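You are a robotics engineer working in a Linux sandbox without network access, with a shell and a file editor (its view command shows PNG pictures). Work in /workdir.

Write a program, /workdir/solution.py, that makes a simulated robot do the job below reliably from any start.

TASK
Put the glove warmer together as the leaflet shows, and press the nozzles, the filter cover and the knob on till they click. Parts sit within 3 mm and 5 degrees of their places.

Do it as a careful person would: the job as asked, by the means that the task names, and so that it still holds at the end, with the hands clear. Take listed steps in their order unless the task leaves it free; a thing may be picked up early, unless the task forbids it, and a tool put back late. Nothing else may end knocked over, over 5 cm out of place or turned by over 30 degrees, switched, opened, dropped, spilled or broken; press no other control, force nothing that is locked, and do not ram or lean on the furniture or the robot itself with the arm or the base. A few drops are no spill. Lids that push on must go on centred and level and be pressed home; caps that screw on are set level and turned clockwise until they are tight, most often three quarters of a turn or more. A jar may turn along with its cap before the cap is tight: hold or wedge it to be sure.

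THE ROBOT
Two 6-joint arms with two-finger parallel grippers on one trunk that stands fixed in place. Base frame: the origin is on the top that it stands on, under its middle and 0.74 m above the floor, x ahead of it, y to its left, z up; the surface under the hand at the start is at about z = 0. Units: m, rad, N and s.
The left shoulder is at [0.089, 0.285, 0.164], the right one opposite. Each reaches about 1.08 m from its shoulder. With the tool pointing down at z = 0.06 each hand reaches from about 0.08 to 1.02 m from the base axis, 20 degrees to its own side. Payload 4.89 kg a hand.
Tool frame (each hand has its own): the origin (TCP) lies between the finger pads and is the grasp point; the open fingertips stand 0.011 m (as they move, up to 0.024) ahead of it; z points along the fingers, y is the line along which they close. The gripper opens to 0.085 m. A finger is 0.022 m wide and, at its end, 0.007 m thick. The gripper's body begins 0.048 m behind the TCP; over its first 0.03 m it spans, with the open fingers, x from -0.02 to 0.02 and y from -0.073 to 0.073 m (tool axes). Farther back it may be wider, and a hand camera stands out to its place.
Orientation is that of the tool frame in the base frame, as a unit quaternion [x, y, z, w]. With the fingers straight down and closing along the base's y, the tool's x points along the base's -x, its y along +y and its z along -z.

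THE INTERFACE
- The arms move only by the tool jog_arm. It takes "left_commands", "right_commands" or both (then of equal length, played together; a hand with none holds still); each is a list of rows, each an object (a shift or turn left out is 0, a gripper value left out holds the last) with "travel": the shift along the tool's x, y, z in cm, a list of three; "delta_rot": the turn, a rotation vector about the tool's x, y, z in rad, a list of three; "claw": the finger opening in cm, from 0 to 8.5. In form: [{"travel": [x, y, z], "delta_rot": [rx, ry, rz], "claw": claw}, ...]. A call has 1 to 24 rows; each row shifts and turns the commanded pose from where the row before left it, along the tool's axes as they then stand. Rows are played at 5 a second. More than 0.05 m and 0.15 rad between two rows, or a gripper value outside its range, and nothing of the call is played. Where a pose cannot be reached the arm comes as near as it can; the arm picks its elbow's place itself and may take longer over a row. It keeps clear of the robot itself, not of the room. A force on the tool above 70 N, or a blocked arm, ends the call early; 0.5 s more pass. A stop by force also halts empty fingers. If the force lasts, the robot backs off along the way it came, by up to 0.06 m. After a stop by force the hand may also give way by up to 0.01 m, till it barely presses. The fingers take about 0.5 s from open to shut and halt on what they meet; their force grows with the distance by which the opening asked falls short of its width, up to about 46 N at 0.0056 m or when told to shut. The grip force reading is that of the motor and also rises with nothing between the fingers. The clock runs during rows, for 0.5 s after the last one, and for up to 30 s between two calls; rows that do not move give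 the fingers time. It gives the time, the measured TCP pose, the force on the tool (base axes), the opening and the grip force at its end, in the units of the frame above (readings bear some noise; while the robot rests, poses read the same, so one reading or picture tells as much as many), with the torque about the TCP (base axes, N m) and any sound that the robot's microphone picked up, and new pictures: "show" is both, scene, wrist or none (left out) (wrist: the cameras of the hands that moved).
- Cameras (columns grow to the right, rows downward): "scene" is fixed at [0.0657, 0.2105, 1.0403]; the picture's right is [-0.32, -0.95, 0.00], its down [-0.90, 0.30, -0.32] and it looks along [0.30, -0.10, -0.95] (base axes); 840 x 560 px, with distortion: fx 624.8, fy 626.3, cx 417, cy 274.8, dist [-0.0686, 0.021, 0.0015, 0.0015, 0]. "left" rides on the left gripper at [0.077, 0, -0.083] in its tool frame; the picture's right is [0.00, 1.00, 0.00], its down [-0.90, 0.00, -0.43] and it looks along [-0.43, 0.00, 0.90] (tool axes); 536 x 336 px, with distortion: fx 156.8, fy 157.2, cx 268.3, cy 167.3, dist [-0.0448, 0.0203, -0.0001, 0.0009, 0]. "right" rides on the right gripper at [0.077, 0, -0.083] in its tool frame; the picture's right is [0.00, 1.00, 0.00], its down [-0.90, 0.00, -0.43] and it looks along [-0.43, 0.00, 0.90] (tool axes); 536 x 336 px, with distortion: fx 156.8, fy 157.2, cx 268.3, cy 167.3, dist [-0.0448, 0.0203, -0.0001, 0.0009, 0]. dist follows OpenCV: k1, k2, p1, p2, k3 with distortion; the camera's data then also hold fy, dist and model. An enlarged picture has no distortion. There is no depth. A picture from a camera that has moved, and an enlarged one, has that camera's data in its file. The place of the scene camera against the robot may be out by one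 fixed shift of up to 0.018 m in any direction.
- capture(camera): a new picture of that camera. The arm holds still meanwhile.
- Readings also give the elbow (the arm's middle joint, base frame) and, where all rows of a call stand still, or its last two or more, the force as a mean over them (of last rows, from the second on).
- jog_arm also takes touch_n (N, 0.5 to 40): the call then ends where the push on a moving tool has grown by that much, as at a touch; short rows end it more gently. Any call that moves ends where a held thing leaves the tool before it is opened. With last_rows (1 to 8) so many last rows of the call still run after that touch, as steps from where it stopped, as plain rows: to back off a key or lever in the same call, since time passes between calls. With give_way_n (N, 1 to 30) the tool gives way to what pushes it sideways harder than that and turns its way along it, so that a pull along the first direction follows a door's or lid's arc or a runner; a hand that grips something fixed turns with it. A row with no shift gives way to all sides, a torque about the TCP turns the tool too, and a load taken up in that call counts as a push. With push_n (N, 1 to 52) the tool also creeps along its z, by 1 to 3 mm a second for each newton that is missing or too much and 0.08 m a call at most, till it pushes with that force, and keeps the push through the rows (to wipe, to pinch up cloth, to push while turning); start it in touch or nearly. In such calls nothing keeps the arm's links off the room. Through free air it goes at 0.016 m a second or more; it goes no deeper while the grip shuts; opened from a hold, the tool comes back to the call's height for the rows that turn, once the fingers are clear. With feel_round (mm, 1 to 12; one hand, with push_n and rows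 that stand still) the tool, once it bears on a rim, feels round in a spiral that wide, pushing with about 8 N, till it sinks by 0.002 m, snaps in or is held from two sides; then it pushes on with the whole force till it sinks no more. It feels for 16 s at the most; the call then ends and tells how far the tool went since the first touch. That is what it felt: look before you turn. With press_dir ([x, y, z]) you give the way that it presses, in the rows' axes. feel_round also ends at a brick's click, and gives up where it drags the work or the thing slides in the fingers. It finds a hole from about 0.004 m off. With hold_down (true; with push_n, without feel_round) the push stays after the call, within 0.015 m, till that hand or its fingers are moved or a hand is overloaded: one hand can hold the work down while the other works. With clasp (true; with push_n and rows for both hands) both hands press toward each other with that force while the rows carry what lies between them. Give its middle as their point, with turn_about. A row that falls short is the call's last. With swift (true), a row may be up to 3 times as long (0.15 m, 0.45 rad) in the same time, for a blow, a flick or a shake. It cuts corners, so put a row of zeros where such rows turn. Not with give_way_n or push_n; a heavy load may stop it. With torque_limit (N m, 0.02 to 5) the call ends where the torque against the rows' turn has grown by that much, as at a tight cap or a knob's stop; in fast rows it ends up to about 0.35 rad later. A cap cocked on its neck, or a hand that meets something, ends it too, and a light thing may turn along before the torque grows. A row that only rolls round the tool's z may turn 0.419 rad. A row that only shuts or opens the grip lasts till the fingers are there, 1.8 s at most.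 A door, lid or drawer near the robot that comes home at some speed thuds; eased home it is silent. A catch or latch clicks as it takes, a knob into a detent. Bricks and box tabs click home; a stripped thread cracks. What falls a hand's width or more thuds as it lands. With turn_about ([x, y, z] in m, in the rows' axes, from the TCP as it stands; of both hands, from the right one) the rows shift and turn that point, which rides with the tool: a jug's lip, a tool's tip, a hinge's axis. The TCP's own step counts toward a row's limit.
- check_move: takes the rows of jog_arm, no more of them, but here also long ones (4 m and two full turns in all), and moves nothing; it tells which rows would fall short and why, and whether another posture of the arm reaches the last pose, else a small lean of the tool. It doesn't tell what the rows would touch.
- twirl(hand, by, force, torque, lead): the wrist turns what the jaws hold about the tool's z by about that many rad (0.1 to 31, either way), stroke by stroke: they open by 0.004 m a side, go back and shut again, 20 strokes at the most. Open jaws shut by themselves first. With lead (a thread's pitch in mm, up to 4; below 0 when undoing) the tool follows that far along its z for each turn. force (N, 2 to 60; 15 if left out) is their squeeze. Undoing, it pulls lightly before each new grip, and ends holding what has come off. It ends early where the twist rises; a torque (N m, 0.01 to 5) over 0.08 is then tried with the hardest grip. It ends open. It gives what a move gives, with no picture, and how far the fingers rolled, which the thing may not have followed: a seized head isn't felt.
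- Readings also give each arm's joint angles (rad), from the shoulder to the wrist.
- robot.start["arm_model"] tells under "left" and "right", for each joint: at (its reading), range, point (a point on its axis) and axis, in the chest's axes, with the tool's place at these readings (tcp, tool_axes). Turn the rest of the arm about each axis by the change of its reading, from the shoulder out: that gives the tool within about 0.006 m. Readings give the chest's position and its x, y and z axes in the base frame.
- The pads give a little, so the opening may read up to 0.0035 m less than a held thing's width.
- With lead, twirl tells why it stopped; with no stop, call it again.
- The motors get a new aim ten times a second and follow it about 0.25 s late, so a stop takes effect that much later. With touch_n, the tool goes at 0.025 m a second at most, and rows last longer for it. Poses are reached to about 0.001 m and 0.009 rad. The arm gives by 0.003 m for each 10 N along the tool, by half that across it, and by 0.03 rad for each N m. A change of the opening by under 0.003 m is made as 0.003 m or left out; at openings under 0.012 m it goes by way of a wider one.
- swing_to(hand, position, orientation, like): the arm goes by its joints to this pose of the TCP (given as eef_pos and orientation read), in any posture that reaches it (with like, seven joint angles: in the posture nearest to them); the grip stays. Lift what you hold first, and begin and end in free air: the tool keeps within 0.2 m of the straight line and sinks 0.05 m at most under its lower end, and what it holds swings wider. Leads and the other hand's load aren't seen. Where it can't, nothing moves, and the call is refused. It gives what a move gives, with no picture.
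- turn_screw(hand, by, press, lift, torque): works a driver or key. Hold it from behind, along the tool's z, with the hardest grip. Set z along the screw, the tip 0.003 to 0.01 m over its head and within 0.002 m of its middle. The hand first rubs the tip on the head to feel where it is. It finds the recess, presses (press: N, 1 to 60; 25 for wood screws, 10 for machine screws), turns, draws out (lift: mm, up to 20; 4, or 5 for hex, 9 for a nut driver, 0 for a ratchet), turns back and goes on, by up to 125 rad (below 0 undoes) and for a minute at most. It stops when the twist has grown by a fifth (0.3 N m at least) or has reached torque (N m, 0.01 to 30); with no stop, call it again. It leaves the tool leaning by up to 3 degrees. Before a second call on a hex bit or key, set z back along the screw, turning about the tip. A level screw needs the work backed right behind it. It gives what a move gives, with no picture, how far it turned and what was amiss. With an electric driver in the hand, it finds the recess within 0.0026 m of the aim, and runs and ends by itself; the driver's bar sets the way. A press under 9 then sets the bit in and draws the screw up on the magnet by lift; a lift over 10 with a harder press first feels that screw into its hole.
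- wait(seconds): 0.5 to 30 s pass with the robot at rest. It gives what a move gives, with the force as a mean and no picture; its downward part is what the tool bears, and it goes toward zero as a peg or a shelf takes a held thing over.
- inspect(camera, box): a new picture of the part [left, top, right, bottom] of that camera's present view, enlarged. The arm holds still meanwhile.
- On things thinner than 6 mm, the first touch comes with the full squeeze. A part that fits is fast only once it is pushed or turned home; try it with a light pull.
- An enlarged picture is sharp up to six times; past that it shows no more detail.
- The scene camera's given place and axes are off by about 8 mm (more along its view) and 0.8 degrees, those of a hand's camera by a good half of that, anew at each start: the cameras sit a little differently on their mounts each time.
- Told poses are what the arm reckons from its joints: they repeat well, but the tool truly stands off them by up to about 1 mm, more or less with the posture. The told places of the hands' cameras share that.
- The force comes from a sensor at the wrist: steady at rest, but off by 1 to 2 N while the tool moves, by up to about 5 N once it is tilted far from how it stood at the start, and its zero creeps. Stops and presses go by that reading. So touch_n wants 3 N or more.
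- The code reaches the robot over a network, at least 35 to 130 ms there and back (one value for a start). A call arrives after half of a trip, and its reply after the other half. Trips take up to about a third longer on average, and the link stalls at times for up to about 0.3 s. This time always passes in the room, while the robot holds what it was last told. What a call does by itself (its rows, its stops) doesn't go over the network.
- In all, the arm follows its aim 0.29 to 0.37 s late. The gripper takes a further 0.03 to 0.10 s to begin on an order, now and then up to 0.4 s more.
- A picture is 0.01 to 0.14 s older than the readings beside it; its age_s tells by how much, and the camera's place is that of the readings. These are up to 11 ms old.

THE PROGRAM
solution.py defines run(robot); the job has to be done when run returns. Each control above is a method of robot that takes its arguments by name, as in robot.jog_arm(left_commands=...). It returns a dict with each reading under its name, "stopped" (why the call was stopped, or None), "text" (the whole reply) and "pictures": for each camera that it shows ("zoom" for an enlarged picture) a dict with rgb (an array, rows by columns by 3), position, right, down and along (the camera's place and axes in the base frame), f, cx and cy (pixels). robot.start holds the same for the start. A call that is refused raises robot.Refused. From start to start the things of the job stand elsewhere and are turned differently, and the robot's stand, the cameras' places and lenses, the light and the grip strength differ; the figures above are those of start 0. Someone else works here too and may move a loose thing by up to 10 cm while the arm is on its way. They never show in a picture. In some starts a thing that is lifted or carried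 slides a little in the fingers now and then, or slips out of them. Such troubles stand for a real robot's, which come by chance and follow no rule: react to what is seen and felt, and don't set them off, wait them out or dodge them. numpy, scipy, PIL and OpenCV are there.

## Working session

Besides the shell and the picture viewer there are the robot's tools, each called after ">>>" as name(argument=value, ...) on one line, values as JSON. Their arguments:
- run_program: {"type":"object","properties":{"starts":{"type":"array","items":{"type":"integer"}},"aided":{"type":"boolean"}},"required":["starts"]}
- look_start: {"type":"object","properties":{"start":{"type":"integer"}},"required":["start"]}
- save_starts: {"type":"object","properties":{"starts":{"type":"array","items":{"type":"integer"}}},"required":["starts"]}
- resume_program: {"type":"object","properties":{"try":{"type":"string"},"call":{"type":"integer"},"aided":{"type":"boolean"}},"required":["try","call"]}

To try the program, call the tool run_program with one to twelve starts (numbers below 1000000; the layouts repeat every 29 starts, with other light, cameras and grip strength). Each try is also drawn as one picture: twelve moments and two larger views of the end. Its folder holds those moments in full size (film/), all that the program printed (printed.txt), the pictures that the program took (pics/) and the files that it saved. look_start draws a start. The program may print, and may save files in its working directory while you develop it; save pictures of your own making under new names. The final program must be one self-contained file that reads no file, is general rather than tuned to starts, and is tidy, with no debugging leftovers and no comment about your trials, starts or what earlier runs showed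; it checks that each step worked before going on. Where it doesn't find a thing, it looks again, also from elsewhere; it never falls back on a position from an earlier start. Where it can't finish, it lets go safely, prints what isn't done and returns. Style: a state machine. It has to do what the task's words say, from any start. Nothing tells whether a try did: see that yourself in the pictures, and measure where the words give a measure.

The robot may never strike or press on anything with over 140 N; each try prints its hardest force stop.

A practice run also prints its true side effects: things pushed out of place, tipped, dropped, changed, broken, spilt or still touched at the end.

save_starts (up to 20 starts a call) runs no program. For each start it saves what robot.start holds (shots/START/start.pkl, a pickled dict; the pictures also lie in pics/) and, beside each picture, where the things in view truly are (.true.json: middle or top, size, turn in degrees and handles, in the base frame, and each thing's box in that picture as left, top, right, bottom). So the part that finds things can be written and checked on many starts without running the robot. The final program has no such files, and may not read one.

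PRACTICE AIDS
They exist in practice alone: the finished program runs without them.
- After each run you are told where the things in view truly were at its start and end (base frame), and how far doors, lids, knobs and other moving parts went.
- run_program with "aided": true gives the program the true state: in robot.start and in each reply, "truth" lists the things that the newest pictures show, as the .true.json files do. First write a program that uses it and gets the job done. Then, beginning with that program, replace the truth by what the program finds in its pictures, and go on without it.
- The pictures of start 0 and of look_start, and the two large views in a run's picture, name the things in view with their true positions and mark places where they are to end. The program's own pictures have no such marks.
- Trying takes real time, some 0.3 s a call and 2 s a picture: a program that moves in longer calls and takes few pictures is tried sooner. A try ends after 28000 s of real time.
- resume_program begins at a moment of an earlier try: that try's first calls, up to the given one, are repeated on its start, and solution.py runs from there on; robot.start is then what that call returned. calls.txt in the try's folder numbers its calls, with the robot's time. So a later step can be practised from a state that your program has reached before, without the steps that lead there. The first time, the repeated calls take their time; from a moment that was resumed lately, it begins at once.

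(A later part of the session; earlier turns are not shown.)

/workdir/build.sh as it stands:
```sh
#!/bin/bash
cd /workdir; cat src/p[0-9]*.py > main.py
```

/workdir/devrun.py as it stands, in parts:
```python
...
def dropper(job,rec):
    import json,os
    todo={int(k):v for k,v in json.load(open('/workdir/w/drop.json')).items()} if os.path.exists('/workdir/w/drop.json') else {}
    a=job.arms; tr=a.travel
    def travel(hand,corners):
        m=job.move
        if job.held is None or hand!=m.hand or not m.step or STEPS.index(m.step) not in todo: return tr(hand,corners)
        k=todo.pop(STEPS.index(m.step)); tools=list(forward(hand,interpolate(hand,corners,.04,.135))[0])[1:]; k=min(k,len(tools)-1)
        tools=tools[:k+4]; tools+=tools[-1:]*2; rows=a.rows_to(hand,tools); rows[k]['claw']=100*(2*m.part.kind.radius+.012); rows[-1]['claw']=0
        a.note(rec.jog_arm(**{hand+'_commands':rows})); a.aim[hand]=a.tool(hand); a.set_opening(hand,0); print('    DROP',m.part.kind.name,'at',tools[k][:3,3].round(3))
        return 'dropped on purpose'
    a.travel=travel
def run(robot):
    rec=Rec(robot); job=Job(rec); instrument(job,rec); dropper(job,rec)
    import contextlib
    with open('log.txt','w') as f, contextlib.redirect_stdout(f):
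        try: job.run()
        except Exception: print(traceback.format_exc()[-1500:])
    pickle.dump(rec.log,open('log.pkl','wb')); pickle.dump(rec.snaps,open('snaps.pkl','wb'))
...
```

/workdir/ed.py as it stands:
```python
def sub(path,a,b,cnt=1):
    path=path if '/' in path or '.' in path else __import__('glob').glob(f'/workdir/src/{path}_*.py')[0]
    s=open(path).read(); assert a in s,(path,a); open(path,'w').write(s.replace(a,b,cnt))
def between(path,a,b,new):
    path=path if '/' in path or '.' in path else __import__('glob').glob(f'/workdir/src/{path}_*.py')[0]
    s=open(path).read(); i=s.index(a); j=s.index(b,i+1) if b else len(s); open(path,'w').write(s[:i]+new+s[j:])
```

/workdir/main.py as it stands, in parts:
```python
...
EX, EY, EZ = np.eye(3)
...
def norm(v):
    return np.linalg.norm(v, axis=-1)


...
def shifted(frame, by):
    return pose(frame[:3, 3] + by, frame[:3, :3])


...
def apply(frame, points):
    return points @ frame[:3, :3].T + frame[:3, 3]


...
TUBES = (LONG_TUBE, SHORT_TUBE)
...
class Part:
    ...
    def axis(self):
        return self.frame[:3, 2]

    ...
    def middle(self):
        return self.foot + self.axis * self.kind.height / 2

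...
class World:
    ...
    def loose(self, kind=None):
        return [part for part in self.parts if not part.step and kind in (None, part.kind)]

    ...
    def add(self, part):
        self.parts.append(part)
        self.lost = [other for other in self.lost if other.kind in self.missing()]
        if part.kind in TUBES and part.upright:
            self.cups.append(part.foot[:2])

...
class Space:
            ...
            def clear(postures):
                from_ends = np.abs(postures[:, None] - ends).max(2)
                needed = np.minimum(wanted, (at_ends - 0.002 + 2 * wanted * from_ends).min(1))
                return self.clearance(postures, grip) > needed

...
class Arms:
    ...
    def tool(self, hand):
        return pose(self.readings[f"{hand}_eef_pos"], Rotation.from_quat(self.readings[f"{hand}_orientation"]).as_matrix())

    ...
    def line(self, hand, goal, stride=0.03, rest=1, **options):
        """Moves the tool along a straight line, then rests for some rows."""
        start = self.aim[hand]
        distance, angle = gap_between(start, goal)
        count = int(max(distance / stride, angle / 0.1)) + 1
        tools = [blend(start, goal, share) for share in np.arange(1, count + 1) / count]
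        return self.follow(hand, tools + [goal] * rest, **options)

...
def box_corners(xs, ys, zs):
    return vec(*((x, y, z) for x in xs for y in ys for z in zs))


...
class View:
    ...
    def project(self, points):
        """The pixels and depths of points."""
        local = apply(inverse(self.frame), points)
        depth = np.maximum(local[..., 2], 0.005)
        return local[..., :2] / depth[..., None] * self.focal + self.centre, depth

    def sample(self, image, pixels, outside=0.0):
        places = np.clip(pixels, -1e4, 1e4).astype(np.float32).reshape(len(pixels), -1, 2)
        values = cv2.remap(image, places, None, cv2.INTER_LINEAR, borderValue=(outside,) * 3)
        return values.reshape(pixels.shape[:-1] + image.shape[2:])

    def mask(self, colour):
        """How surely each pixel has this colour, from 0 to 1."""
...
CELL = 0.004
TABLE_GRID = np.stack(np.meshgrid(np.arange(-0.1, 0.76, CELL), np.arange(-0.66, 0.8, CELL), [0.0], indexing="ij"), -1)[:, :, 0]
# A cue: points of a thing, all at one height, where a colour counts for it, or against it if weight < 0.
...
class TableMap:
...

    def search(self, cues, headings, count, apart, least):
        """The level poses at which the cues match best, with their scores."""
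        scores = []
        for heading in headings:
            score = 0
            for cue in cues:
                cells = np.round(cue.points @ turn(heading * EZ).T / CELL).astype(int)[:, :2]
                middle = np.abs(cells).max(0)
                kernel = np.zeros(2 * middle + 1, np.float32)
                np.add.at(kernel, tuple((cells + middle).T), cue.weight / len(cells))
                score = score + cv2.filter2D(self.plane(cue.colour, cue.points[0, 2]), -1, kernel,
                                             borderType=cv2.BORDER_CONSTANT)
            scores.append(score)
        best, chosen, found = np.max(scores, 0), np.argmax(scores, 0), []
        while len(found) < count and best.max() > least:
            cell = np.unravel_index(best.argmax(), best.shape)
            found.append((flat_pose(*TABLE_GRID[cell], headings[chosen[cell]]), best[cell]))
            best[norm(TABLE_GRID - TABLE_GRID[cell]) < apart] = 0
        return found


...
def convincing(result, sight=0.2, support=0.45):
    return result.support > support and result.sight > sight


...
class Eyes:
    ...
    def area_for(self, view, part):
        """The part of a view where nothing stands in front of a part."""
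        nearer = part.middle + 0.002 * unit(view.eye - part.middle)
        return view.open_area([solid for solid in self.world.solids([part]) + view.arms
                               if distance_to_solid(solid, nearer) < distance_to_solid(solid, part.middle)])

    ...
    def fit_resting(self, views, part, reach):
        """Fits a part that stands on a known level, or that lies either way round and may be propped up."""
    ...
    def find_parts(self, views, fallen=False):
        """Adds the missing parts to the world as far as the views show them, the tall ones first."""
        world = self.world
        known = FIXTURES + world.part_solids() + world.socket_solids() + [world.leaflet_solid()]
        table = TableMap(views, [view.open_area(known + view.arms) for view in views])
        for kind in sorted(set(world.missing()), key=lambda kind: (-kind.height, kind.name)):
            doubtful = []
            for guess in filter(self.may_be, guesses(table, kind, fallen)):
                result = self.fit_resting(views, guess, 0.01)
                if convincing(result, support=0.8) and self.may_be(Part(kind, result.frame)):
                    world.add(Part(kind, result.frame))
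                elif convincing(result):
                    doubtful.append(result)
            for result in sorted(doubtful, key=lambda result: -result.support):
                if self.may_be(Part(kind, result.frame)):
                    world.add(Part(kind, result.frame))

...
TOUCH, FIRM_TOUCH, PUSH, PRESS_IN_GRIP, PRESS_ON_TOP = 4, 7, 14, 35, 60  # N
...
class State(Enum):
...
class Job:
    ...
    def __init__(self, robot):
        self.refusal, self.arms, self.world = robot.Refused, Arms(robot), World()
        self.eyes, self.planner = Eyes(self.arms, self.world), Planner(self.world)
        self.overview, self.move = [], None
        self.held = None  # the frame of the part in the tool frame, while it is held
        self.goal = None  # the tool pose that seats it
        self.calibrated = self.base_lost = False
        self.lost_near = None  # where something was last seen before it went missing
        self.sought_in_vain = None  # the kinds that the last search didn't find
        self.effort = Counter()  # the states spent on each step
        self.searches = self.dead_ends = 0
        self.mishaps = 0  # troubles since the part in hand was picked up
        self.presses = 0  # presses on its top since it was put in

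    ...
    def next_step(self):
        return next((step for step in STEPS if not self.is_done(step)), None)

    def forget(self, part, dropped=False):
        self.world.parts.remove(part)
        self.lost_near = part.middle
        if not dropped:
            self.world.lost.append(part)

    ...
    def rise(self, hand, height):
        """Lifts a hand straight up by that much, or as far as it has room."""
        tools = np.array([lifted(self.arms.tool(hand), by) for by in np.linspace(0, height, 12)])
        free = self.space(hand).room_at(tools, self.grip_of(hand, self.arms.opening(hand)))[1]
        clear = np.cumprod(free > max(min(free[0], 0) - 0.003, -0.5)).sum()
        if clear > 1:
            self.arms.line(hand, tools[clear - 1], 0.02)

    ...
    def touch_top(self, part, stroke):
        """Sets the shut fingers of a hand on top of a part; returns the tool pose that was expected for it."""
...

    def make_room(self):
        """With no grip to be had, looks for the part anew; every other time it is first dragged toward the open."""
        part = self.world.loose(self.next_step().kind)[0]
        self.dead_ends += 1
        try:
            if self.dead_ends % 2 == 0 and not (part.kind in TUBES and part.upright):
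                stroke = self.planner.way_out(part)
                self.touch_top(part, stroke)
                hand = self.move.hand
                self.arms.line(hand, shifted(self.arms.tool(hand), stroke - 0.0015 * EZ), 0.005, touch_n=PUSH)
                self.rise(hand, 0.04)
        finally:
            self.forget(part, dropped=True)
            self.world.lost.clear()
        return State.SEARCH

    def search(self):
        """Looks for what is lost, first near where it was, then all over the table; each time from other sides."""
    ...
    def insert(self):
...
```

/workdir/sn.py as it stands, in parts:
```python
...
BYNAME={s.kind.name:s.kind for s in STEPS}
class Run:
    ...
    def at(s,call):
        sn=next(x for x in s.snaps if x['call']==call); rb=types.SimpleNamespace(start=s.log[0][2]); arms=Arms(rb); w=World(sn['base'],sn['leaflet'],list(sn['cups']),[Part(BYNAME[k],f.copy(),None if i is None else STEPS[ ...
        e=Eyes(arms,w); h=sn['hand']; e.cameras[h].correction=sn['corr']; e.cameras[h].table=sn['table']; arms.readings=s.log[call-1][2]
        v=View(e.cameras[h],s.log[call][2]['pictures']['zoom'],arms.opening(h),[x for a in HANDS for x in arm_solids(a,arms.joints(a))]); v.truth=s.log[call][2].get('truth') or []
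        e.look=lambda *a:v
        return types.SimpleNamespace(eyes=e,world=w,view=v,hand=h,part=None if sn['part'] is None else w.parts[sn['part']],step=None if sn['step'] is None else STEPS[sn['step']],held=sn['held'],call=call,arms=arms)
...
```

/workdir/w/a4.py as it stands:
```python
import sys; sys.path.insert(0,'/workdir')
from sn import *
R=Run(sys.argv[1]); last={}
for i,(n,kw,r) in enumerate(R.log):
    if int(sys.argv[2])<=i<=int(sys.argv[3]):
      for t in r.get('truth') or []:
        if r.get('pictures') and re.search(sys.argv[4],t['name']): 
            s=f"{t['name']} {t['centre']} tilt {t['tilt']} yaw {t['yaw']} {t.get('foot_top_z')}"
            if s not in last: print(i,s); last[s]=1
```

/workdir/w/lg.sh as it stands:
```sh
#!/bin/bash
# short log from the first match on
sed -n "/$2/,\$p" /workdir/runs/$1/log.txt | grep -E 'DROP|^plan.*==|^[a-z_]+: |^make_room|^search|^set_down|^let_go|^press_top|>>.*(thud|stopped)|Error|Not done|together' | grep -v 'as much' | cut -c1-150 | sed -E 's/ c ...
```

>>> run_program(starts=[1,3], aided=true)

```text
start 1: the program ran to its end; ended at 1966 s after 1145 calls; force stops 0; side effects: none; picture: runs/026_start1/film.png
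truly, at the start (base frame, m): warmer base middle [0.256, 0.141, 0.04], turned -82.0 degrees; short tube middle [0.224, 0.37, 0.056], turned -85.0 degrees; long tube middle [0.421, 0.388, 0.083], turned -85.0 degrees; long tube middle [0.355, 0.382, 0.083], turned -85.0 degrees; short tube middle [0.29, 0.376, 0.056], turned -85.0 degrees; air filter middle [0.288, 0.517, 0.014], turned -91.0 degrees; drip tray middle [0.393, -0.094, 0.01], turned -93.0 degrees; nozzle middle [0.216, -0.074, 0.03], turned -90.0 degrees; nozzle middle [0.321, -0.165, 0.03], turned -75.0 degrees; nozzle middle [0.309, -0.064, 0.024], turned -93.0 degrees; filter cover middle [0.384, 0.51, 0.01], turned -106.0 degrees; timer knob middle [0.404, -0.223, 0.01], turned -90.0 degrees; leaflet middle [0.57, 0.043, 0.133], turned -84.0 degrees; leaflet middle [0.851, 0.15, 0.133], turned 90.0 degrees; clamp bar middle [1.015, 0.45, 0.012], turned 90.0 degrees
truly, at the end (base frame, m): warmer base middle [0.256, 0.141, 0.04], turned -82.0 degrees; short tube middle [0.312, 0.037, 0.105], turned -136.0 degrees; long tube middle [0.302, 0.11, 0.132], turned -137.0 degrees; long tube middle [0.292, 0.183, 0.132], turned -128.0 degrees; short tube middle [0.281, 0.257, 0.105], turned -22.0 degrees; drip tray middle [0.221, 0.127, 0.065], turned -82.0 degrees; nozzle middle [0.291, 0.183, 0.225], turned -37.0 degrees; nozzle middle [0.324, -0.07, 0.024], turned -79.0 degrees; filter cover middle [0.206, 0.235, 0.079], turned -168.0 degrees; timer knob middle [0.235, 0.029, 0.067], turned -43.0 degrees
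approach: the orange nozzle has been moved
approach: the orange nozzle isn't where it was
approach: the orange nozzle isn't where it was
approach: the orange nozzle isn't where it was
search: the orange nozzle isn't in sight
Not done: orange nozzle, teal nozzle, teal nozzle.

start 3: the program ran to its end; ended at 1161 s after 746 calls; force stops 0; side effects: none; picture: runs/026_start3/film.png
truly, at the start (base frame, m): warmer base middle [0.239, 0.141, 0.04], turned -104.0 degrees; short tube middle [0.219, 0.365, 0.056], turned -87.0 degrees; long tube middle [0.416, 0.375, 0.083], turned -87.0 degrees; long tube middle [0.35, 0.372, 0.083], turned -87.0 degrees; short tube middle [0.285, 0.369, 0.056], turned -87.0 degrees; air filter middle [0.215, 0.467, 0.014], turned -70.0 degrees; drip tray middle [0.416, 0.001, 0.01], turned -81.0 degrees; nozzle middle [0.362, -0.131, 0.024], turned -96.0 degrees; nozzle middle [0.241, -0.088, 0.03], turned -79.0 degrees; nozzle middle [0.424, -0.124, 0.03], turned -73.0 degrees; nozzle middle [0.299, -0.109, 0.024], turned -95.0 degrees; filter cover middle [0.335, 0.509, 0.01], turned -95.0 degrees; timer knob middle [0.461, -0.193, 0.01], turned -129.0 degrees; leaflet middle [0.594, 0.167, 0.133], turned -91.0 degrees; tube holder middle [0.317, 0.37, 0.011], turned -87.0 degrees; leaflet middle [0.851, 0.15, 0.133], turned 90.0 degrees
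truly, at the end (base frame, m): warmer base middle [0.178, 0.153, 0.04], turned -106.0 degrees; short tube middle [0.187, 0.035, 0.105], turned -154.0 degrees; long tube middle [0.228, 0.177, 0.132], turned -133.0 degrees; long tube middle [0.207, 0.106, 0.132], turned -153.0 degrees; short tube middle [0.249, 0.248, 0.105], turned 100.0 degrees; drip tray middle [0.14, 0.156, 0.065], turned -107.0 degrees; nozzle middle [0.187, 0.035, 0.164], turned -40.0 degrees; nozzle middle [0.207, 0.106, 0.225], turned -136.0 degrees; nozzle middle [0.228, 0.177, 0.225], turned -50.0 degrees; nozzle middle [0.249, 0.248, 0.164], turned -31.0 degrees; filter cover middle [0.172, 0.259, 0.079], turned -161.0 degrees; timer knob middle [0.114, 0.059, 0.067], turned -141.0 degrees; leaflet middle [0.594, 0.167, 0.133], turned -91.0 degrees
carry: dropped on purpose
carry: dropped on purpose
carry: dropped on purpose
carry: dropped on purpose
carry: dropped on purpose
The glove warmer is put together.
```

```bash
cd /workdir && w/lg.sh 026_start1 DROP; echo; w/lg.sh 026_start3 DROP
```

```text
    DROP short tube at [0.329 0.333 0.171]
carry: dropped on purpose
search [258-268] t=383.4 
plan [269-268] t=383.4 == short tube left cost 1.0 lean -20 pick -60 at [0.224 0.369 0.006] 
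plan [298-297] t=424.1 == short tube left cost 6.1 lean 90 pick -76 at [0.337 0.343 0.015] ASIDE
set_down [317-318] t=468.9 off -0.1 -0.6 1.2 rot -0.2 -0.2 0.0 F [-0.4  1.1  2.4] -> RELEASE
plan [323-322] t=472.7 == short tube left cost 0.4 lean 0 pick -70 at [0.339 0.498 0.   ] 
    DROP short tube at [0.346 0.432 0.152]
carry: dropped on purpose
search [337-347] t=505.5 
plan [348-347] t=505.5 == short tube left cost 2.6 lean -30 pick -118 at [0.356 0.498 0.016] 
insert: the short tube doesn't go in
plan [397-396] t=573.1 == orange nozzle left cost 1.2 lean 0 pick 70 at [ 0.215 -0.075  0.   ] 
   >> 407 595.3 None thud
    DROP orange nozzle at [ 0.244 -0.034  0.159]
carry: dropped on purpose
search [410-422] t=618.1 
plan [423-422] t=618.1 == orange nozzle right cost 1.3 lean -10 pick -160 at [ 0.32  -0.166  0.   ] 
plan [458-457] t=670.0 == orange nozzle right cost 1.8 lean 0 pick -70 at [ 0.237 -0.051  0.   ] 
   >> 471 693.1 None thud
    DROP orange nozzle at [0.297 0.037 0.242]
carry: dropped on purpose
search [474-498] t=736.0 
make_room [499-498] t=736.0 
search [499-530] t=819.2 
make_room: there is no room over the orange nozzle
search [532-559] t=877.2 
plan [560-559] t=877.2 == orange nozzle right cost 2.3 lean -20 pick -38 at [-0.001 -0.309  0.019] 
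approach: the orange nozzle isn't where it was
search [568-580] t=910.2 
make_room [581-580] t=910.2 
search [581-606] t=962.4 
plan [607-606] t=962.4 == orange nozzle right cost 2.4 lean 40 pick -70 at [-0.028 -0.309  0.   ] ASIDE
approach: the orange nozzle isn't where it was
search [616-627] t=1000.9 
make_room: there is no room over the orange nozzle
search [629-642] t=1031.7 
plan [643-642] t=1031.7 == orange nozzle left cost 1.5 lean 0 pick -10 at [0.311 0.814 0.   ] 
approach: the orange nozzle isn't where it was
search [651-690] t=1116.1 
make_room [691-690] t=1116.1 
search [691-719] t=1180.1 
plan [720-719] t=1180.1 == orange nozzle left cost 1.6 lean 0 pick 20 at [0.105 0.807 0.   ] 
approach: the orange nozzle has been moved
search [728-740] t=1219.6 
plan [741-740] t=1219.6 == orange nozzle left cost 1.4 lean 0 pick 110 at [0.354 0.448 0.   ] 
approach: the orange nozzle has been moved
search [747-758] t=1244.8 
plan [759-758] t=1244.8 == orange nozzle left cost 2.6 lean -20 pick 2 at [0.47  0.786 0.037] 
approach: the orange nozzle has been moved
plan [765-764] t=1258.7 == orange nozzle left cost 2.6 lean -30 pick 146 at [0.728 0.54  0.023] 
approach: the orange nozzle has been moved
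search: the orange nozzle isn't in sight
search [829-840] t=1385.8 
plan [841-840] t=1385.8 == orange nozzle left cost 2.2 lean 0 pick 44 at [0.555 0.812 0.015] 
approach: the orange nozzle isn't where it was
search [848-893] t=1478.2 
plan [894-893] t=1478.2 == orange nozzle left cost 4.5 lean 60 pick 176 at [0.693 0.797 0.042] ASIDE
approach: the orange nozzle has been moved
search [900-939] t=1564.4 
make_room: there is no room over the orange nozzle
search [941-955] t=1603.7 
plan [956-955] t=1603.7 == orange nozzle right cost 2.4 lean -20 pick -100 at [-0.12  -0.564  0.   ] 
approach: the orange nozzle has been moved
plan [964-963] t=1627.0 == orange nozzle right cost 5.3 lean 20 pick -77 at [-0.036 -0.338  0.023] 
approach: the orange nozzle has been moved
make_room [971-970] t=1675.5 
search [971-986] t=1703.4 
plan [987-986] t=1703.4 == orange nozzle right cost 1.1 lean 0 pick 140 at [ 0.428 -0.513  0.   ] 
approach: the orange nozzle isn't where it was

    DROP short tube at [0.287 0.287 0.218]
carry: dropped on purpose
search [305-315] t=467.1 
plan [316-315] t=467.1 == short tube left cost 1.1 lean -20 pick -50 at [0.218 0.366 0.006] 
plan [349-348] t=520.3 == short tube left cost 3.8 lean 70 pick 96 at [0.334 0.237 0.003] ASIDE
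plan [358-357] t=540.1 == short tube right cost 4.4 lean 60 pick -93 at [0.327 0.333 0.016] ASIDE
set_down [378-379] t=597.8 off -0.0 0.5 1.0 rot 0.1 0.1 0.1 F [ 1.  -1.  -0.1] -> RELEASE
plan [384-383] t=601.5 == short tube left cost 0.4 lean 0 pick -170 at [0.379 0.101 0.   ] 
    DROP short tube at [0.357 0.158 0.168]
carry: dropped on purpose
search [400-410] t=641.4 
plan [411-410] t=641.4 == short tube left cost 0.7 lean 0 pick -80 at [0.367 0.139 0.006] 
plan [442-441] t=681.1 == orange nozzle left cost 1.1 lean 0 pick 130 at [ 0.242 -0.088  0.   ] 
    DROP orange nozzle at [ 0.265 -0.04   0.148]
carry: dropped on purpose
search [456-467] t=726.1 
plan [468-467] t=726.1 == orange nozzle left cost 1.4 lean 0 pick 40 at [ 0.426 -0.123  0.   ] 
plan [502-501] t=769.9 == orange nozzle right cost 4.2 lean -40 pick -102 at [ 0.257 -0.055  0.017] ASIDE
set_down [518-519] t=814.1 off 0.5 0.3 1.6 rot 0.1 0.3 0.0 F [ 0.9 -1.5  1.4] -> RELEASE
plan [524-523] t=818.0 == orange nozzle right cost 0.9 lean 0 pick -150 at [ 0.381 -0.02   0.   ] 
   >> 536 839.3 None thud
    DROP orange nozzle at [0.299 0.082 0.208]
carry: dropped on purpose
search [539-550] t=862.4 
plan [551-550] t=862.4 == orange nozzle right cost 4.3 lean -40 pick -79 at [ 0.316 -0.098  0.015] ASIDE
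set_down [569-570] t=909.6 off 0.0 0.8 0.8 rot 0.1 0.1 0.1 F [ 1.4 -0.3  1.5] -> RELEASE
plan [575-574] t=913.5 == orange nozzle left cost 1.2 lean 0 pick 80 at [ 0.421 -0.019  0.   ] 
plan [613-612] t=963.2 == teal nozzle left cost 2.0 lean 0 pick -160 at [ 0.301 -0.108  0.   ] 
plan [621-620] t=974.1 == teal nozzle left cost 2.0 lean 0 pick -150 at [ 0.301 -0.119  0.   ] 
   >> 630 990.8 None thud
    DROP teal nozzle at [ 0.343 -0.001  0.184]
carry: dropped on purpose
search [634-645] t=1010.1 
plan [646-645] t=1010.1 == teal nozzle left cost 2.0 lean -10 pick 60 at [ 0.337 -0.026  0.   ] 
plan [680-679] t=1055.0 == teal nozzle right cost 1.7 lean -10 pick -160 at [ 0.364 -0.13   0.   ] 
   >> 692 1079.6 None thud
    DROP teal nozzle at [0.229 0.038 0.198]
carry: dropped on purpose
search [696-706] t=1098.5 
plan [707-706] t=1098.5 == teal nozzle right cost 1.9 lean 0 pick 10 at [0.268 0.007 0.   ] 
The glove warmer is put together.
```

```bash
cd /workdir && python w/a4.py 026_start1 470 1145 'nozzle' | head -12; echo; python w/a4.py 026_start3 0 746 'warmer base' | head; grep -E '^[a-z_]+: ' runs/026_start3/log.txt; sed -n '/#47[0-9]\|#48[0-9]\|#49[0-9]\|#5[0-6][0-9]/p' runs/026_start1/log.txt | cut -c1-150 | head -30
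```

```text
477 nozzle [0.139, -0.147, 0.024] tilt 0 yaw -94.0 [0.0, 0.048]
477 nozzle [-0.033, -0.3, 0.019] tilt 90 yaw 54.0 [-0.007, 0.045]
477 nozzle [0.291, 0.183, 0.225] tilt 1 yaw -37.0 [0.195, 0.255]
477 nozzle [0.324, -0.07, 0.024] tilt 0 yaw -79.0 [0.0, 0.048]

0 warmer base [0.239, 0.141, 0.04] tilt 0 yaw -104.0 [0.0, 0.079]
21 warmer base [0.178, 0.153, 0.04] tilt 0 yaw -106.0 [0.0, 0.079]
calibrate: the views of the base don't agree
carry: dropped on purpose
carry: dropped on purpose
carry: dropped on purpose
carry: dropped on purpose
carry: dropped on purpose
carry: dropped on purpose
    #485 orange nozzle sup 0.38 sight 1.00 moved -2.2 -2.1 0.0 tilt 0.0 | err -177.2 594.9 -195.0 tilt 1
    #498 orange nozzle sup 0.40 sight 1.00 moved -7.3 2.9 0.0 tilt 0.0 | err 1.7 14.9 11.0 tilt 90
    #498 orange nozzle sup 0.42 sight 1.00 moved -1.8 8.6 0.0 tilt 0.0 | err 414.2 -489.4 6.0 tilt 0
    #498 orange nozzle sup 0.37 sight 0.75 moved -1.9 -2.5 0.0 tilt 0.0 | err -24.9 5.5 11.0 tilt 90
    #498 orange nozzle sup 0.49 sight 1.00 moved 2.2 -5.8 0.0 tilt 0.0 | err 418.2 -435.8 6.0 tilt 0
    #498 orange nozzle sup 0.44 sight 1.00 moved -3.7 7.2 0.0 tilt 0.0 | err 332.3 -446.8 6.0 tilt 0
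    #514 orange nozzle sup 0.36 sight 0.85 moved 7.6 30.1 0.0 tilt 0.0 | err 372.6 -249.9 11.0 tilt 90
    #514 orange nozzle sup 0.36 sight 0.85 moved 7.6 -1.8 0.0 tilt 0.0 | err 372.6 -249.8 11.0 tilt 90
    #514 orange nozzle sup 0.36 sight 0.85 moved 3.6 -37.6 0.0 tilt 0.0 | err 372.6 -249.6 11.0 tilt 90
    #530 orange nozzle sup 0.60 sight 0.65 moved -16.0 -10.6 0.0 tilt 0.0 | err 9.0 -6.6 11.0 tilt 90
    #530 orange nozzle sup 0.56 sight 0.60 moved -9.3 -9.7 0.0 tilt 0.0 | err -12.3 10.3 11.0 tilt 90
    #530 orange nozzle sup 0.49 sight 1.00 moved -7.8 6.7 0.0 tilt 0.0 | err 332.2 -447.3 6.0 tilt 0
    #530 orange nozzle sup 0.36 sight 0.69 moved 16.3 -11.3 0.0 tilt 0.0 | err 388.3 -433.3 6.0 tilt 0
    #530 orange nozzle sup 0.52 sight 0.89 moved -8.5 18.1 26.3 tilt 59.2 | err 263.5 -531.9 21.3 tilt 0
    #530 orange nozzle sup 0.40 sight 1.00 moved -10.9 -37.6 -48.0 tilt 74.2 | err 341.1 -499.6 -53.0 tilt 0
    #545 orange nozzle sup 0.40 sight 1.00 moved 14.6 14.9 -7.7 tilt 143.1 | err 223.6 615.9 -197.7 tilt 1
    #545 orange nozzle sup 0.49 sight 0.90 moved -22.3 -19.0 25.8 tilt 46.2 | err 386.7 582.0 -164.2 tilt 1
    #559 orange nozzle sup 0.57 sight 0.56 moved -24.0 -13.4 0.0 tilt 0.0 | err 9.0 -5.4 11.0 tilt 90
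    #559 orange nozzle sup 0.59 sight 0.51 moved 6.8 -0.7 0.0 tilt 0.0 | err 418.8 -434.7 6.0 tilt 0
    #559 orange nozzle sup 0.60 sight 0.46 moved -5.3 -2.5 0.0 tilt 0.0 | err -4.3 -14.5 11.0 tilt 90
    #559 orange nozzle sup 0.38 sight 1.00 moved 19.4 -8.1 0.0 tilt 0.0 | err 411.4 -486.1 6.0 tilt 0
    #559 orange nozzle sup 0.47 sight 0.83 moved 0.9 12.7 15.1 tilt 87.0 | err 228.9 -469.3 10.1 tilt 0
    #559 orange nozzle sup 0.58 sight 0.64 moved 9.4 6.5 24.0 tilt 41.2 | err 42.4 18.5 40.0 tilt 90
    #559 orange nozzle sup 0.56 sight 0.54 moved 1.1 -2.7 13.8 tilt 148.0 | err 34.1 9.3 29.8 tilt 90
    #563 base(1) sup 0.00 sight 0.00 moved 0.0 0.0 yaw -81.83 | err 0.8 -1.2 yaw -82.0
    #565 orange nozzle sup 0.20 sight 0.76 moved -6.4 0.3 -0.8 tilt 101.2 | err 3.8 12.2 3.4 tilt 90
    #565 orange nozzle sup 0.07 sight 0.75 moved 2.7 -0.8 0.2 tilt 98.7 | err 12.9 11.0 4.4 tilt 90
```

```bash
cd /workdir && cat > w/t9.py <<'E'
import sys; sys.path.insert(0,'/workdir')
from sn import *
def fill(e,views,part):
    out=[]
    for view in views:
        pixels = view.project(apply(part.frame, box_corners(*[np.linspace(-0.6, 0.6, 5) * part.kind.radius] * 2, np.linspace(0.3, 0.8, 4) * part.kind.height)))[0]
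        seen = view.sample(e.area_for(view, part), pixels) > 0.99
        out+=list(view.sample(view.mask(part.kind.colour), pixels)[seen])
    return np.mean(out) if out else 0
for name in sys.argv[1:]:
    R=Run(name); S=R.snaps; groups=[]; 
    for i,s in enumerate(S):
        if 'table_views' in s['caller'] or 'views_of' in s['caller'] and s['call']>60:
            if i+1<len(S) and len(S[i+1]['parts'])>len(s['parts']):
                g=[s]; j=i-1
                while 'views_of' in S[j]['caller'] and S[j]['hand']==s['hand'] and len(g)<4 and len(S[j]['parts'])==len(s['parts']): g.insert(0,S[j]); j-=1
                if s['call']>70: groups.append((g,S[i+1]))
    for g,nx in groups:
        xs=[R.at(s['call']) for s in g]; e=xs[0].eyes; V=[x.view for x in xs]; k,f,_,_=nx['parts'][-1]; p=Part(BYNAME[k],f)
        T=[t for v in V for t in v.truth if t['name'] in k]; err=min([norm(t['centre']-p.middle) for t in T]+[9]); r=e.fit_resting(V,p,.003)
        print(name,g[-1]['call'],len(g),k,p.middle.round(2),'tilt %.0f err %.3f sup %.2f sight %.2f fill %.2f'%(np.degrees(np.arccos(p.axis[2])),err,r.support,r.sight,fill(e,V,p)))
E
python w/t9.py 026_start1 026_start3
```

```text
026_start1 268 4 short tube [0.35 0.29 0.02] tilt 90 err 0.001 sup 0.97 sight 1.00 fill 1.00
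026_start1 347 4 short tube [0.38 0.54 0.02] tilt 91 err 0.001 sup 0.96 sight 1.00 fill 1.00
026_start1 422 4 orange nozzle [ 0.24 -0.05  0.03] tilt 0 err 0.001 sup 0.99 sight 1.00 fill 0.90
026_start1 559 4 orange nozzle [-0.02 -0.29  0.02] tilt 82 err 0.016 sup 0.73 sight 0.61 fill 0.91
026_start1 606 4 orange nozzle [-0.03 -0.31  0.03] tilt 0 err 0.015 sup 0.69 sight 0.44 fill 1.00
026_start1 642 4 orange nozzle [0.31 0.81 0.03] tilt 0 err 0.661 sup 0.47 sight 1.00 fill 0.53
026_start1 719 4 orange nozzle [0.11 0.81 0.03] tilt 0 err 0.680 sup 0.77 sight 0.65 fill 0.61
026_start1 740 4 orange nozzle [0.35 0.45 0.03] tilt 0 err 0.335 sup 0.53 sight 0.74 fill 0.21
026_start1 758 4 orange nozzle [0.44 0.78 0.04] tilt 82 err 0.646 sup 0.43 sight 0.90 fill 0.47
026_start1 840 4 orange nozzle [0.54 0.8  0.03] tilt 57 err 0.688 sup 0.35 sight 1.00 fill 0.61
026_start1 893 2 orange nozzle [0.67 0.8  0.03] tilt 115 err 0.746 sup 0.40 sight 0.56 fill 0.32
026_start1 955 4 orange nozzle [-0.12 -0.56  0.03] tilt 0 err 0.278 sup 0.43 sight 0.32 fill 0.94
026_start1 986 4 orange nozzle [ 0.43 -0.51  0.03] tilt 0 err 0.455 sup 0.83 sight 0.40 fill 0.53
026_start1 1045 4 orange nozzle [ 0.59 -0.51  0.02] tilt 65 err 0.511 sup 0.50 sight 1.00 fill 0.52
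026_start1 1078 4 orange nozzle [ 0.31 -0.51  0.03] tilt 0 err 0.401 sup 0.53 sight 0.71 fill 0.56
026_start3 315 4 short tube [0.33 0.28 0.01] tilt 78 err 0.003 sup 0.95 sight 1.00 fill 0.98
026_start3 410 4 short tube [0.37 0.14 0.06] tilt 0 err 0.007 sup 0.98 sight 1.00 fill 0.89
026_start3 467 4 orange nozzle [ 0.27 -0.03  0.02] tilt 88 err 0.001 sup 0.99 sight 1.00 fill 0.83
026_start3 550 4 orange nozzle [ 0.31 -0.07  0.02] tilt 89 err 0.004 sup 0.92 sight 1.00 fill 0.91
026_start3 645 4 teal nozzle [ 0.34 -0.03  0.02] tilt 0 err 0.001 sup 0.99 sight 1.00 fill 0.99
026_start3 706 4 teal nozzle [0.27 0.01 0.02] tilt 0 err 0.001 sup 0.89 sight 1.00 fill 0.99
```

```bash
cd /workdir && cat w/a8.py; cat > w/t10.py <<'E'
import sys; sys.path.insert(0,'/workdir')
from sn import *
sys.argv,names=sys.argv[:1],sys.argv[1:]
exec(open('/workdir/w/t9.py').read())
D={}
for name in names:
    R=Run(name); S=R.snaps; a=next(s for s in S if 'approach' in s['caller']); x=R.at(a['call'])
    cs=[s['call'] for s in S if s['call']<a['call'] and ('table_views' in s['caller'] or s['caller'][-1]=='view_of' and 0)]
    if not cs: cs=[s['call'] for s in S if s['call']<a['call']]; cs=cs[:4]+cs[-2:]
    V=[]
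    for c in cs:
        y=R.at(c); y.view.camera.correction=next(s for s in S[::-1] if s['hand']==y.hand)['corr']; V.append(y.view)
    for p in x.world.parts: D.setdefault(p.kind.name,[]).append((fill(x.eyes,V,p),x.eyes.fit_resting(V,p,.003).support))
for k,v in D.items(): print(k,np.percentile(v,[0,10,50],axis=0).T.round(2).tolist())
E
python w/t10.py $(ls runs | grep -E '^02[2456]_')
```

```text
import sys; sys.path.insert(0,'/workdir')
from sn import *
R=Run(sys.argv[1]); cs=R.calls('survey')+R.calls('take_stock'); cs=[x['call'] for x in R.snaps if x['call']<60 and ('table_views' in x['caller'])]
last=R.at(R.snaps[[x['call'] for x in R.snaps].index(cs[-1])+1]['call']); ims=[]
for c in cs:
    x=R.at(c); x.view.camera.correction=next(s['corr'] for s in R.snaps[::-1] if s['hand']==x.hand); im=None
    for p in last.world.parts: im=draw(x.view,SHAPES[p.kind]._replace(sunk=CUP_TOP if p.kind in TUBES else -1),p.frame,last.eyes.area_for(x.view,p),im=im) if p.kind in TUBES or p.kind is TRAY else im
    ims.append(label(im,str(c)))
sheet(ims,2,800)
long tube [[0.52, 0.61, 0.69], [0.89, 0.9, 0.94]]
short tube [[0.5, 0.55, 0.68], [0.82, 0.92, 0.97]]
orange nozzle [[0.57, 0.7, 0.96], [0.78, 0.9, 0.96]]
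teal nozzle [[0.98, 0.98, 0.99], [0.92, 0.95, 0.99]]
air filter [[0.94, 0.98, 1.0], [0.87, 0.89, 0.95]]
drip tray [[1.0, 1.0, 1.0], [0.64, 0.68, 0.78]]
filter cover [[0.94, 0.94, 0.97], [0.81, 0.84, 0.91]]
timer knob [[0.98, 1.0, 1.0], [0.92, 0.94, 0.97]]
```

```bash
cd /workdir && python - <<'E'
from ed import *
sub('p4','np.arange(-0.1, 0.76, CELL), np.arange(-0.66, 0.8, CELL)','np.arange(-0.06, 0.72, CELL), np.arange(-0.46, 0.74, CELL)')
sub('p5','''                elif convincing(result):
''','''                elif convincing(result, support=0.58 if fallen else 0.45):
''')
between('p7','    def make_room(','    def search(','''    def make_room(self):
        """With no grip to be had, the part is sought anew; if it turns up in the same place, it is dragged."""
        part = self.world.loose(self.next_step().kind)[-1]
        confirmed = self.lost_near is not None and norm(part.middle - self.lost_near) < 0.01
        self.lost_near = None
        self.world.lost.clear()
        if confirmed and not (part.kind in TUBES and part.upright):
            stroke = self.planner.way_out(part)
            self.touch_top(part, stroke)
            hand = self.move.hand
            self.arms.line(hand, shifted(self.arms.tool(hand), stroke - 0.0015 * EZ), 0.005, touch_n=PUSH)
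            self.rise(hand, 0.04)
        self.forget(part, dropped=True)
        return State.SEARCH

''')
sub('p7','self.searches = self.dead_ends = 0','self.searches = 0')
sub('devrun.py','''    a.travel=travel
''','''    a.travel=travel
    if todo.pop(99,0):
        mf=job.planner.move_for; wo=job.planner.way_out; done=set()
        def way_out(p): done.add(job.next_step()); s=wo(p); print('    DROP-DRAG',p.middle.round(3),p.axis.round(2),s.round(3)); return s
        job.planner.way_out=way_out
        job.planner.move_for=lambda st: None if st not in done and not job.world.loose(st.kind)[-1].upright else mf(st)
''')
E
./build.sh; echo '{"2":1,"0":2,"5":1,"7":1,"9":1,"99":1}' > w/drop.json
```

```text
(no output)
```

>>> run_program(starts=[2,8], aided=true)

```text
start 2: the program ran to its end; ended at 1340 s after 530 calls; force stops 0; side effects: none; picture: runs/027_start2/film.png
truly, at the start (base frame, m): warmer base middle [0.241, 0.165, 0.04], turned -82.0 degrees; short tube middle [0.217, 0.392, 0.056], turned -91.0 degrees; long tube middle [0.415, 0.388, 0.083], turned -91.0 degrees; long tube middle [0.349, 0.389, 0.083], turned -91.0 degrees; short tube middle [0.283, 0.39, 0.056], turned -91.0 degrees; air filter middle [0.202, 0.467, 0.014], turned -89.0 degrees; drip tray middle [0.412, -0.046, 0.01], turned -88.0 degrees; nozzle middle [0.229, -0.07, 0.024], turned -91.0 degrees; nozzle middle [0.316, -0.188, 0.03], turned -88.0 degrees; nozzle middle [0.301, -0.067, 0.024], turned -119.0 degrees; filter cover middle [0.444, 0.499, 0.01], turned -89.0 degrees; timer knob middle [0.422, -0.175, 0.01], turned -111.0 degrees; leaflet middle [0.583, 0.198, 0.133], turned -87.0 degrees; tube holder middle [0.316, 0.39, 0.011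], turned -91.0 degrees
truly, at the end (base frame, m): warmer base middle [0.241, 0.165, 0.04], turned -82.0 degrees; short tube middle [0.199, 0.439, 0.028], turned 159.0 degrees; long tube middle [0.287, 0.134, 0.132], turned -143.0 degrees; long tube middle [0.278, 0.207, 0.132], turned -110.0 degrees; short tube middle [0.297, 0.061, 0.105], turned -153.0 degrees; air filter middle [0.193, 0.259, 0.069], turned -170.0 degrees; drip tray middle [0.206, 0.152, 0.065], turned -82.0 degrees; nozzle middle [0.229, -0.07, 0.024], turned -91.0 degrees; nozzle middle [0.316, -0.188, 0.03], turned -88.0 degrees; nozzle middle [0.301, -0.067, 0.024], turned -119.0 degrees; filter cover middle [0.193, 0.259, 0.079], turned -131.0 degrees; timer knob middle [0.22, 0.053, 0.067], turned 119.0 degrees; tube holder middle [0.316, 0.39, 0.011], turned -91.0 degrees
approach: there is no clear way
approach: there is no clear way
approach: there is no clear way
approach: there is no clear way
Not done: short tube, orange nozzle, orange nozzle, teal nozzle, teal nozzle.
finish: there is no clear way

start 8: the program ran to its end; ended at 991 s after 699 calls; force stops 0; side effects: none; picture: runs/027_start8/film.png
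truly, at the start (base frame, m): warmer base middle [0.245, 0.153, 0.04], turned -79.0 degrees; short tube middle [0.239, 0.374, 0.056], turned -85.0 degrees; long tube middle [0.437, 0.391, 0.083], turned -85.0 degrees; long tube middle [0.371, 0.386, 0.083], turned -85.0 degrees; short tube middle [0.305, 0.38, 0.056], turned -85.0 degrees; air filter middle [0.27, 0.52, 0.014], turned -61.0 degrees; drip tray middle [0.43, -0.075, 0.01], turned -88.0 degrees; nozzle middle [0.146, -0.169, 0.024], turned -97.0 degrees; nozzle middle [0.157, -0.055, 0.03], turned -61.0 degrees; nozzle middle [0.322, -0.162, 0.03], turned -114.0 degrees; nozzle middle [0.306, -0.089, 0.024], turned -55.0 degrees; filter cover middle [0.426, 0.496, 0.01], turned -77.0 degrees; timer knob middle [0.53, -0.15, 0.01], turned -100.0 degrees; leaflet middle [0.613, 0.122, 0.133], turned -93.0 degrees; leaflet middle [0.851, 0.15, 0.133], turned 90.0 degrees; tube holder middle [0.338, 0.383, 0.011], turned -85.0 degrees
truly, at the end (base frame, m): warmer base middle [0.245, 0.153, 0.04], turned -79.0 degrees; short tube middle [0.239, 0.374, 0.056], turned -85.0 degrees; long tube middle [0.437, 0.391, 0.083], turned -85.0 degrees; long tube middle [0.371, 0.386, 0.083], turned -85.0 degrees; short tube middle [0.305, 0.38, 0.056], turned -85.0 degrees; drip tray middle [0.43, -0.075, 0.01], turned -88.0 degrees; nozzle middle [0.146, -0.169, 0.024], turned -97.0 degrees; nozzle middle [0.157, -0.055, 0.03], turned -61.0 degrees; nozzle middle [0.322, -0.162, 0.03], turned -114.0 degrees; nozzle middle [0.306, -0.089, 0.024], turned -55.0 degrees; filter cover middle [0.192, 0.245, 0.079], turned -124.0 degrees; timer knob middle [0.23, 0.041, 0.078], turned 134.0 degrees
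insert: the timer knob doesn't go in
insert: the timer knob doesn't go in
insert: the timer knob doesn't go in
insert: the timer knob doesn't go in
insert: the timer knob doesn't go in
Not done: timer knob, drip tray, long tube, long tube, short tube, short tube, orange nozzle, orange nozzle, teal nozzle, teal nozzle.
```

```bash
cd /workdir && w/lg.sh 027_start2 DROP 50; echo; w/lg.sh 027_start8 DROP 50
```

```text
    DROP air filter at [0.22  0.457 0.141]
carry: dropped on purpose
search [72-82] t=126.2 
plan [83-82] t=126.2 == air filter left cost 2.8 lean 50 pick -140 at [0.249 0.451 0.   ] 
plan [111-110] t=162.9 == filter cover left cost 1.9 lean -10 pick -30 at [0.443 0.499 0.   ] 
plan [144-143] t=209.9 == timer knob right cost 1.6 lean 0 pick -130 at [ 0.422 -0.175  0.   ] 
    DROP timer knob at [ 0.383 -0.116  0.124]
carry: dropped on purpose
search [160-171] t=252.8 
make_room [172-171] t=252.8 
search [172-183] t=275.7 
    DROP-DRAG [ 0.395 -0.148  0.014] [-0.5  -0.86  0.14] [ 0.019 -0.046  0.   ]
make_room [184-189] t=292.1 
search [190-201] t=309.4 
plan [202-201] t=309.4 == timer knob right cost 5.3 lean 60 pick 50 at [ 0.403 -0.16   0.017] ASIDE
plan [211-210] t=338.1 == timer knob right cost 5.2 lean 60 pick -132 at [ 0.415 -0.146  0.014] ASIDE
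set_down [228-229] t=385.8 off -0.8 0.3 -1.3 rot -0.3 -0.1 0.1 F [-1.4  3.2  3. ] -> RELEASE
plan [234-233] t=389.8 == timer knob left cost 1.9 lean 0 pick 90 at [ 0.34 -0.3   0.  ] 
plan [271-270] t=442.1 == drip tray left cost 1.4 lean 0 pick 91 at [ 0.41  -0.047  0.   ] 
plan [302-301] t=480.0 == long tube left cost 0.2 lean 0 pick -160 at [0.415 0.388 0.006] 
plan [331-330] t=518.1 == long tube left cost 0.3 lean 0 pick -170 at [0.349 0.389 0.006] 
    DROP long tube at [0.348 0.324 0.214]
carry: dropped on purpose
search [345-355] t=553.2 
make_room [356-355] t=553.2 
search [356-365] t=566.0 
    DROP-DRAG [0.357 0.271 0.016] [ 0.07 -1.    0.02] [ 0.019 -0.046  0.   ]
make_room [366-371] t=581.5 
search [372-383] t=595.8 
plan [384-383] t=595.8 == long tube left cost 3.8 lean 60 pick -86 at [0.366 0.314 0.014] ASIDE
set_down [399-400] t=655.9 off -0.1 -0.2 -2.0 rot 0.0 0.2 -0.1 F [2.9 2.4 1.3] -> RELEASE
plan [405-404] t=660.5 == long tube left cost 0.5 lean 0 pick -150 at [0.42  0.061 0.   ] 
plan [434-433] t=698.6 == short tube left cost 0.8 lean -10 pick -50 at [0.283 0.391 0.006] 
plan [463-462] t=739.8 == short tube left cost 1.1 lean 20 pick 140 at [0.217 0.392 0.006] 
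    DROP short tube at [0.231 0.377 0.149]
carry: dropped on purpose
search [479-484] t=771.8 
make_room [485-484] t=771.8 
search [485-490] t=808.0 
    DROP-DRAG [0.199 0.435 0.031] [-0.39  0.86 -0.33] [0.   0.05 0.  ]
make_room: there is no room over the short tube
plan [492-491] t=810.5 == short tube left cost 6.2 lean -90 pick -65 at [0.219 0.392 0.048] ASIDE
approach: the short tube can't be seen from here
make_room [502-501] t=829.5 
search [502-508] t=844.6 
plan [509-508] t=844.6 == short tube left cost 5.9 lean 60 pick -82 at [0.18  0.484 0.03 ] ASIDE
approach: there is no clear way
plan [512-511] t=884.5 == short tube left cost 6.6 lean -60 pick 98 at [0.18  0.484 0.03 ] ASIDE
approach: there is no clear way
plan [513-512] t=907.8 == short tube left cost 6.9 lean 60 pick -82 at [0.18  0.484 0.03 ] ASIDE

    DROP air filter at [0.285 0.475 0.157]
carry: dropped on purpose
search [70-80] t=130.9 
plan [81-80] t=130.9 == air filter left cost 1.7 lean -20 pick 0 at [0.261 0.514 0.   ] 
plan [112-111] t=175.9 == filter cover left cost 1.9 lean -10 pick -20 at [0.426 0.496 0.   ] 
plan [143-142] t=222.1 == timer knob right cost 1.6 lean 0 pick -110 at [ 0.529 -0.151  0.   ] 
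    DROP timer knob at [ 0.477 -0.101  0.117]
carry: dropped on purpose
search [160-170] t=266.7 
plan [171-170] t=266.7 == timer knob right cost 1.8 lean 0 pick -170 at [ 0.516 -0.19   0.   ] 
insert: the timer knob doesn't go in
set_down [302-303] t=452.1 off 0.1 -0.3 -0.5 rot -0.1 -0.1 -0.0 F [0.4 0.2 1.1] -> RELEASE
plan [308-307] t=456.3 == timer knob left cost 1.6 lean 0 pick 120 at [0.42  0.059 0.   ] 
insert: the timer knob doesn't go in
set_down [434-435] t=635.3 off 0.1 -0.2 -0.4 rot -0.1 -0.2 0.0 F [0.4 0.1 0.9] -> RELEASE
plan [440-439] t=639.5 == timer knob left cost 1.6 lean 0 pick 120 at [0.42 0.06 0.  ] 
insert: the timer knob doesn't go in
set_down [569-570] t=814.2 off 0.6 -0.5 -0.3 rot -0.2 -0.3 0.0 F [ 1.2 -0.3  0.9] -> RELEASE
plan [575-574] t=818.5 == timer knob left cost 1.6 lean 0 pick 120 at [0.42 0.06 0.  ] 
insert: the timer knob doesn't go in
Not done: timer knob, drip tray, long tube, long tube, short tube, short tube, orange nozzle, orange nozzle, teal nozzle, teal nozzle.
let_go [694-696] t=983.3 
```

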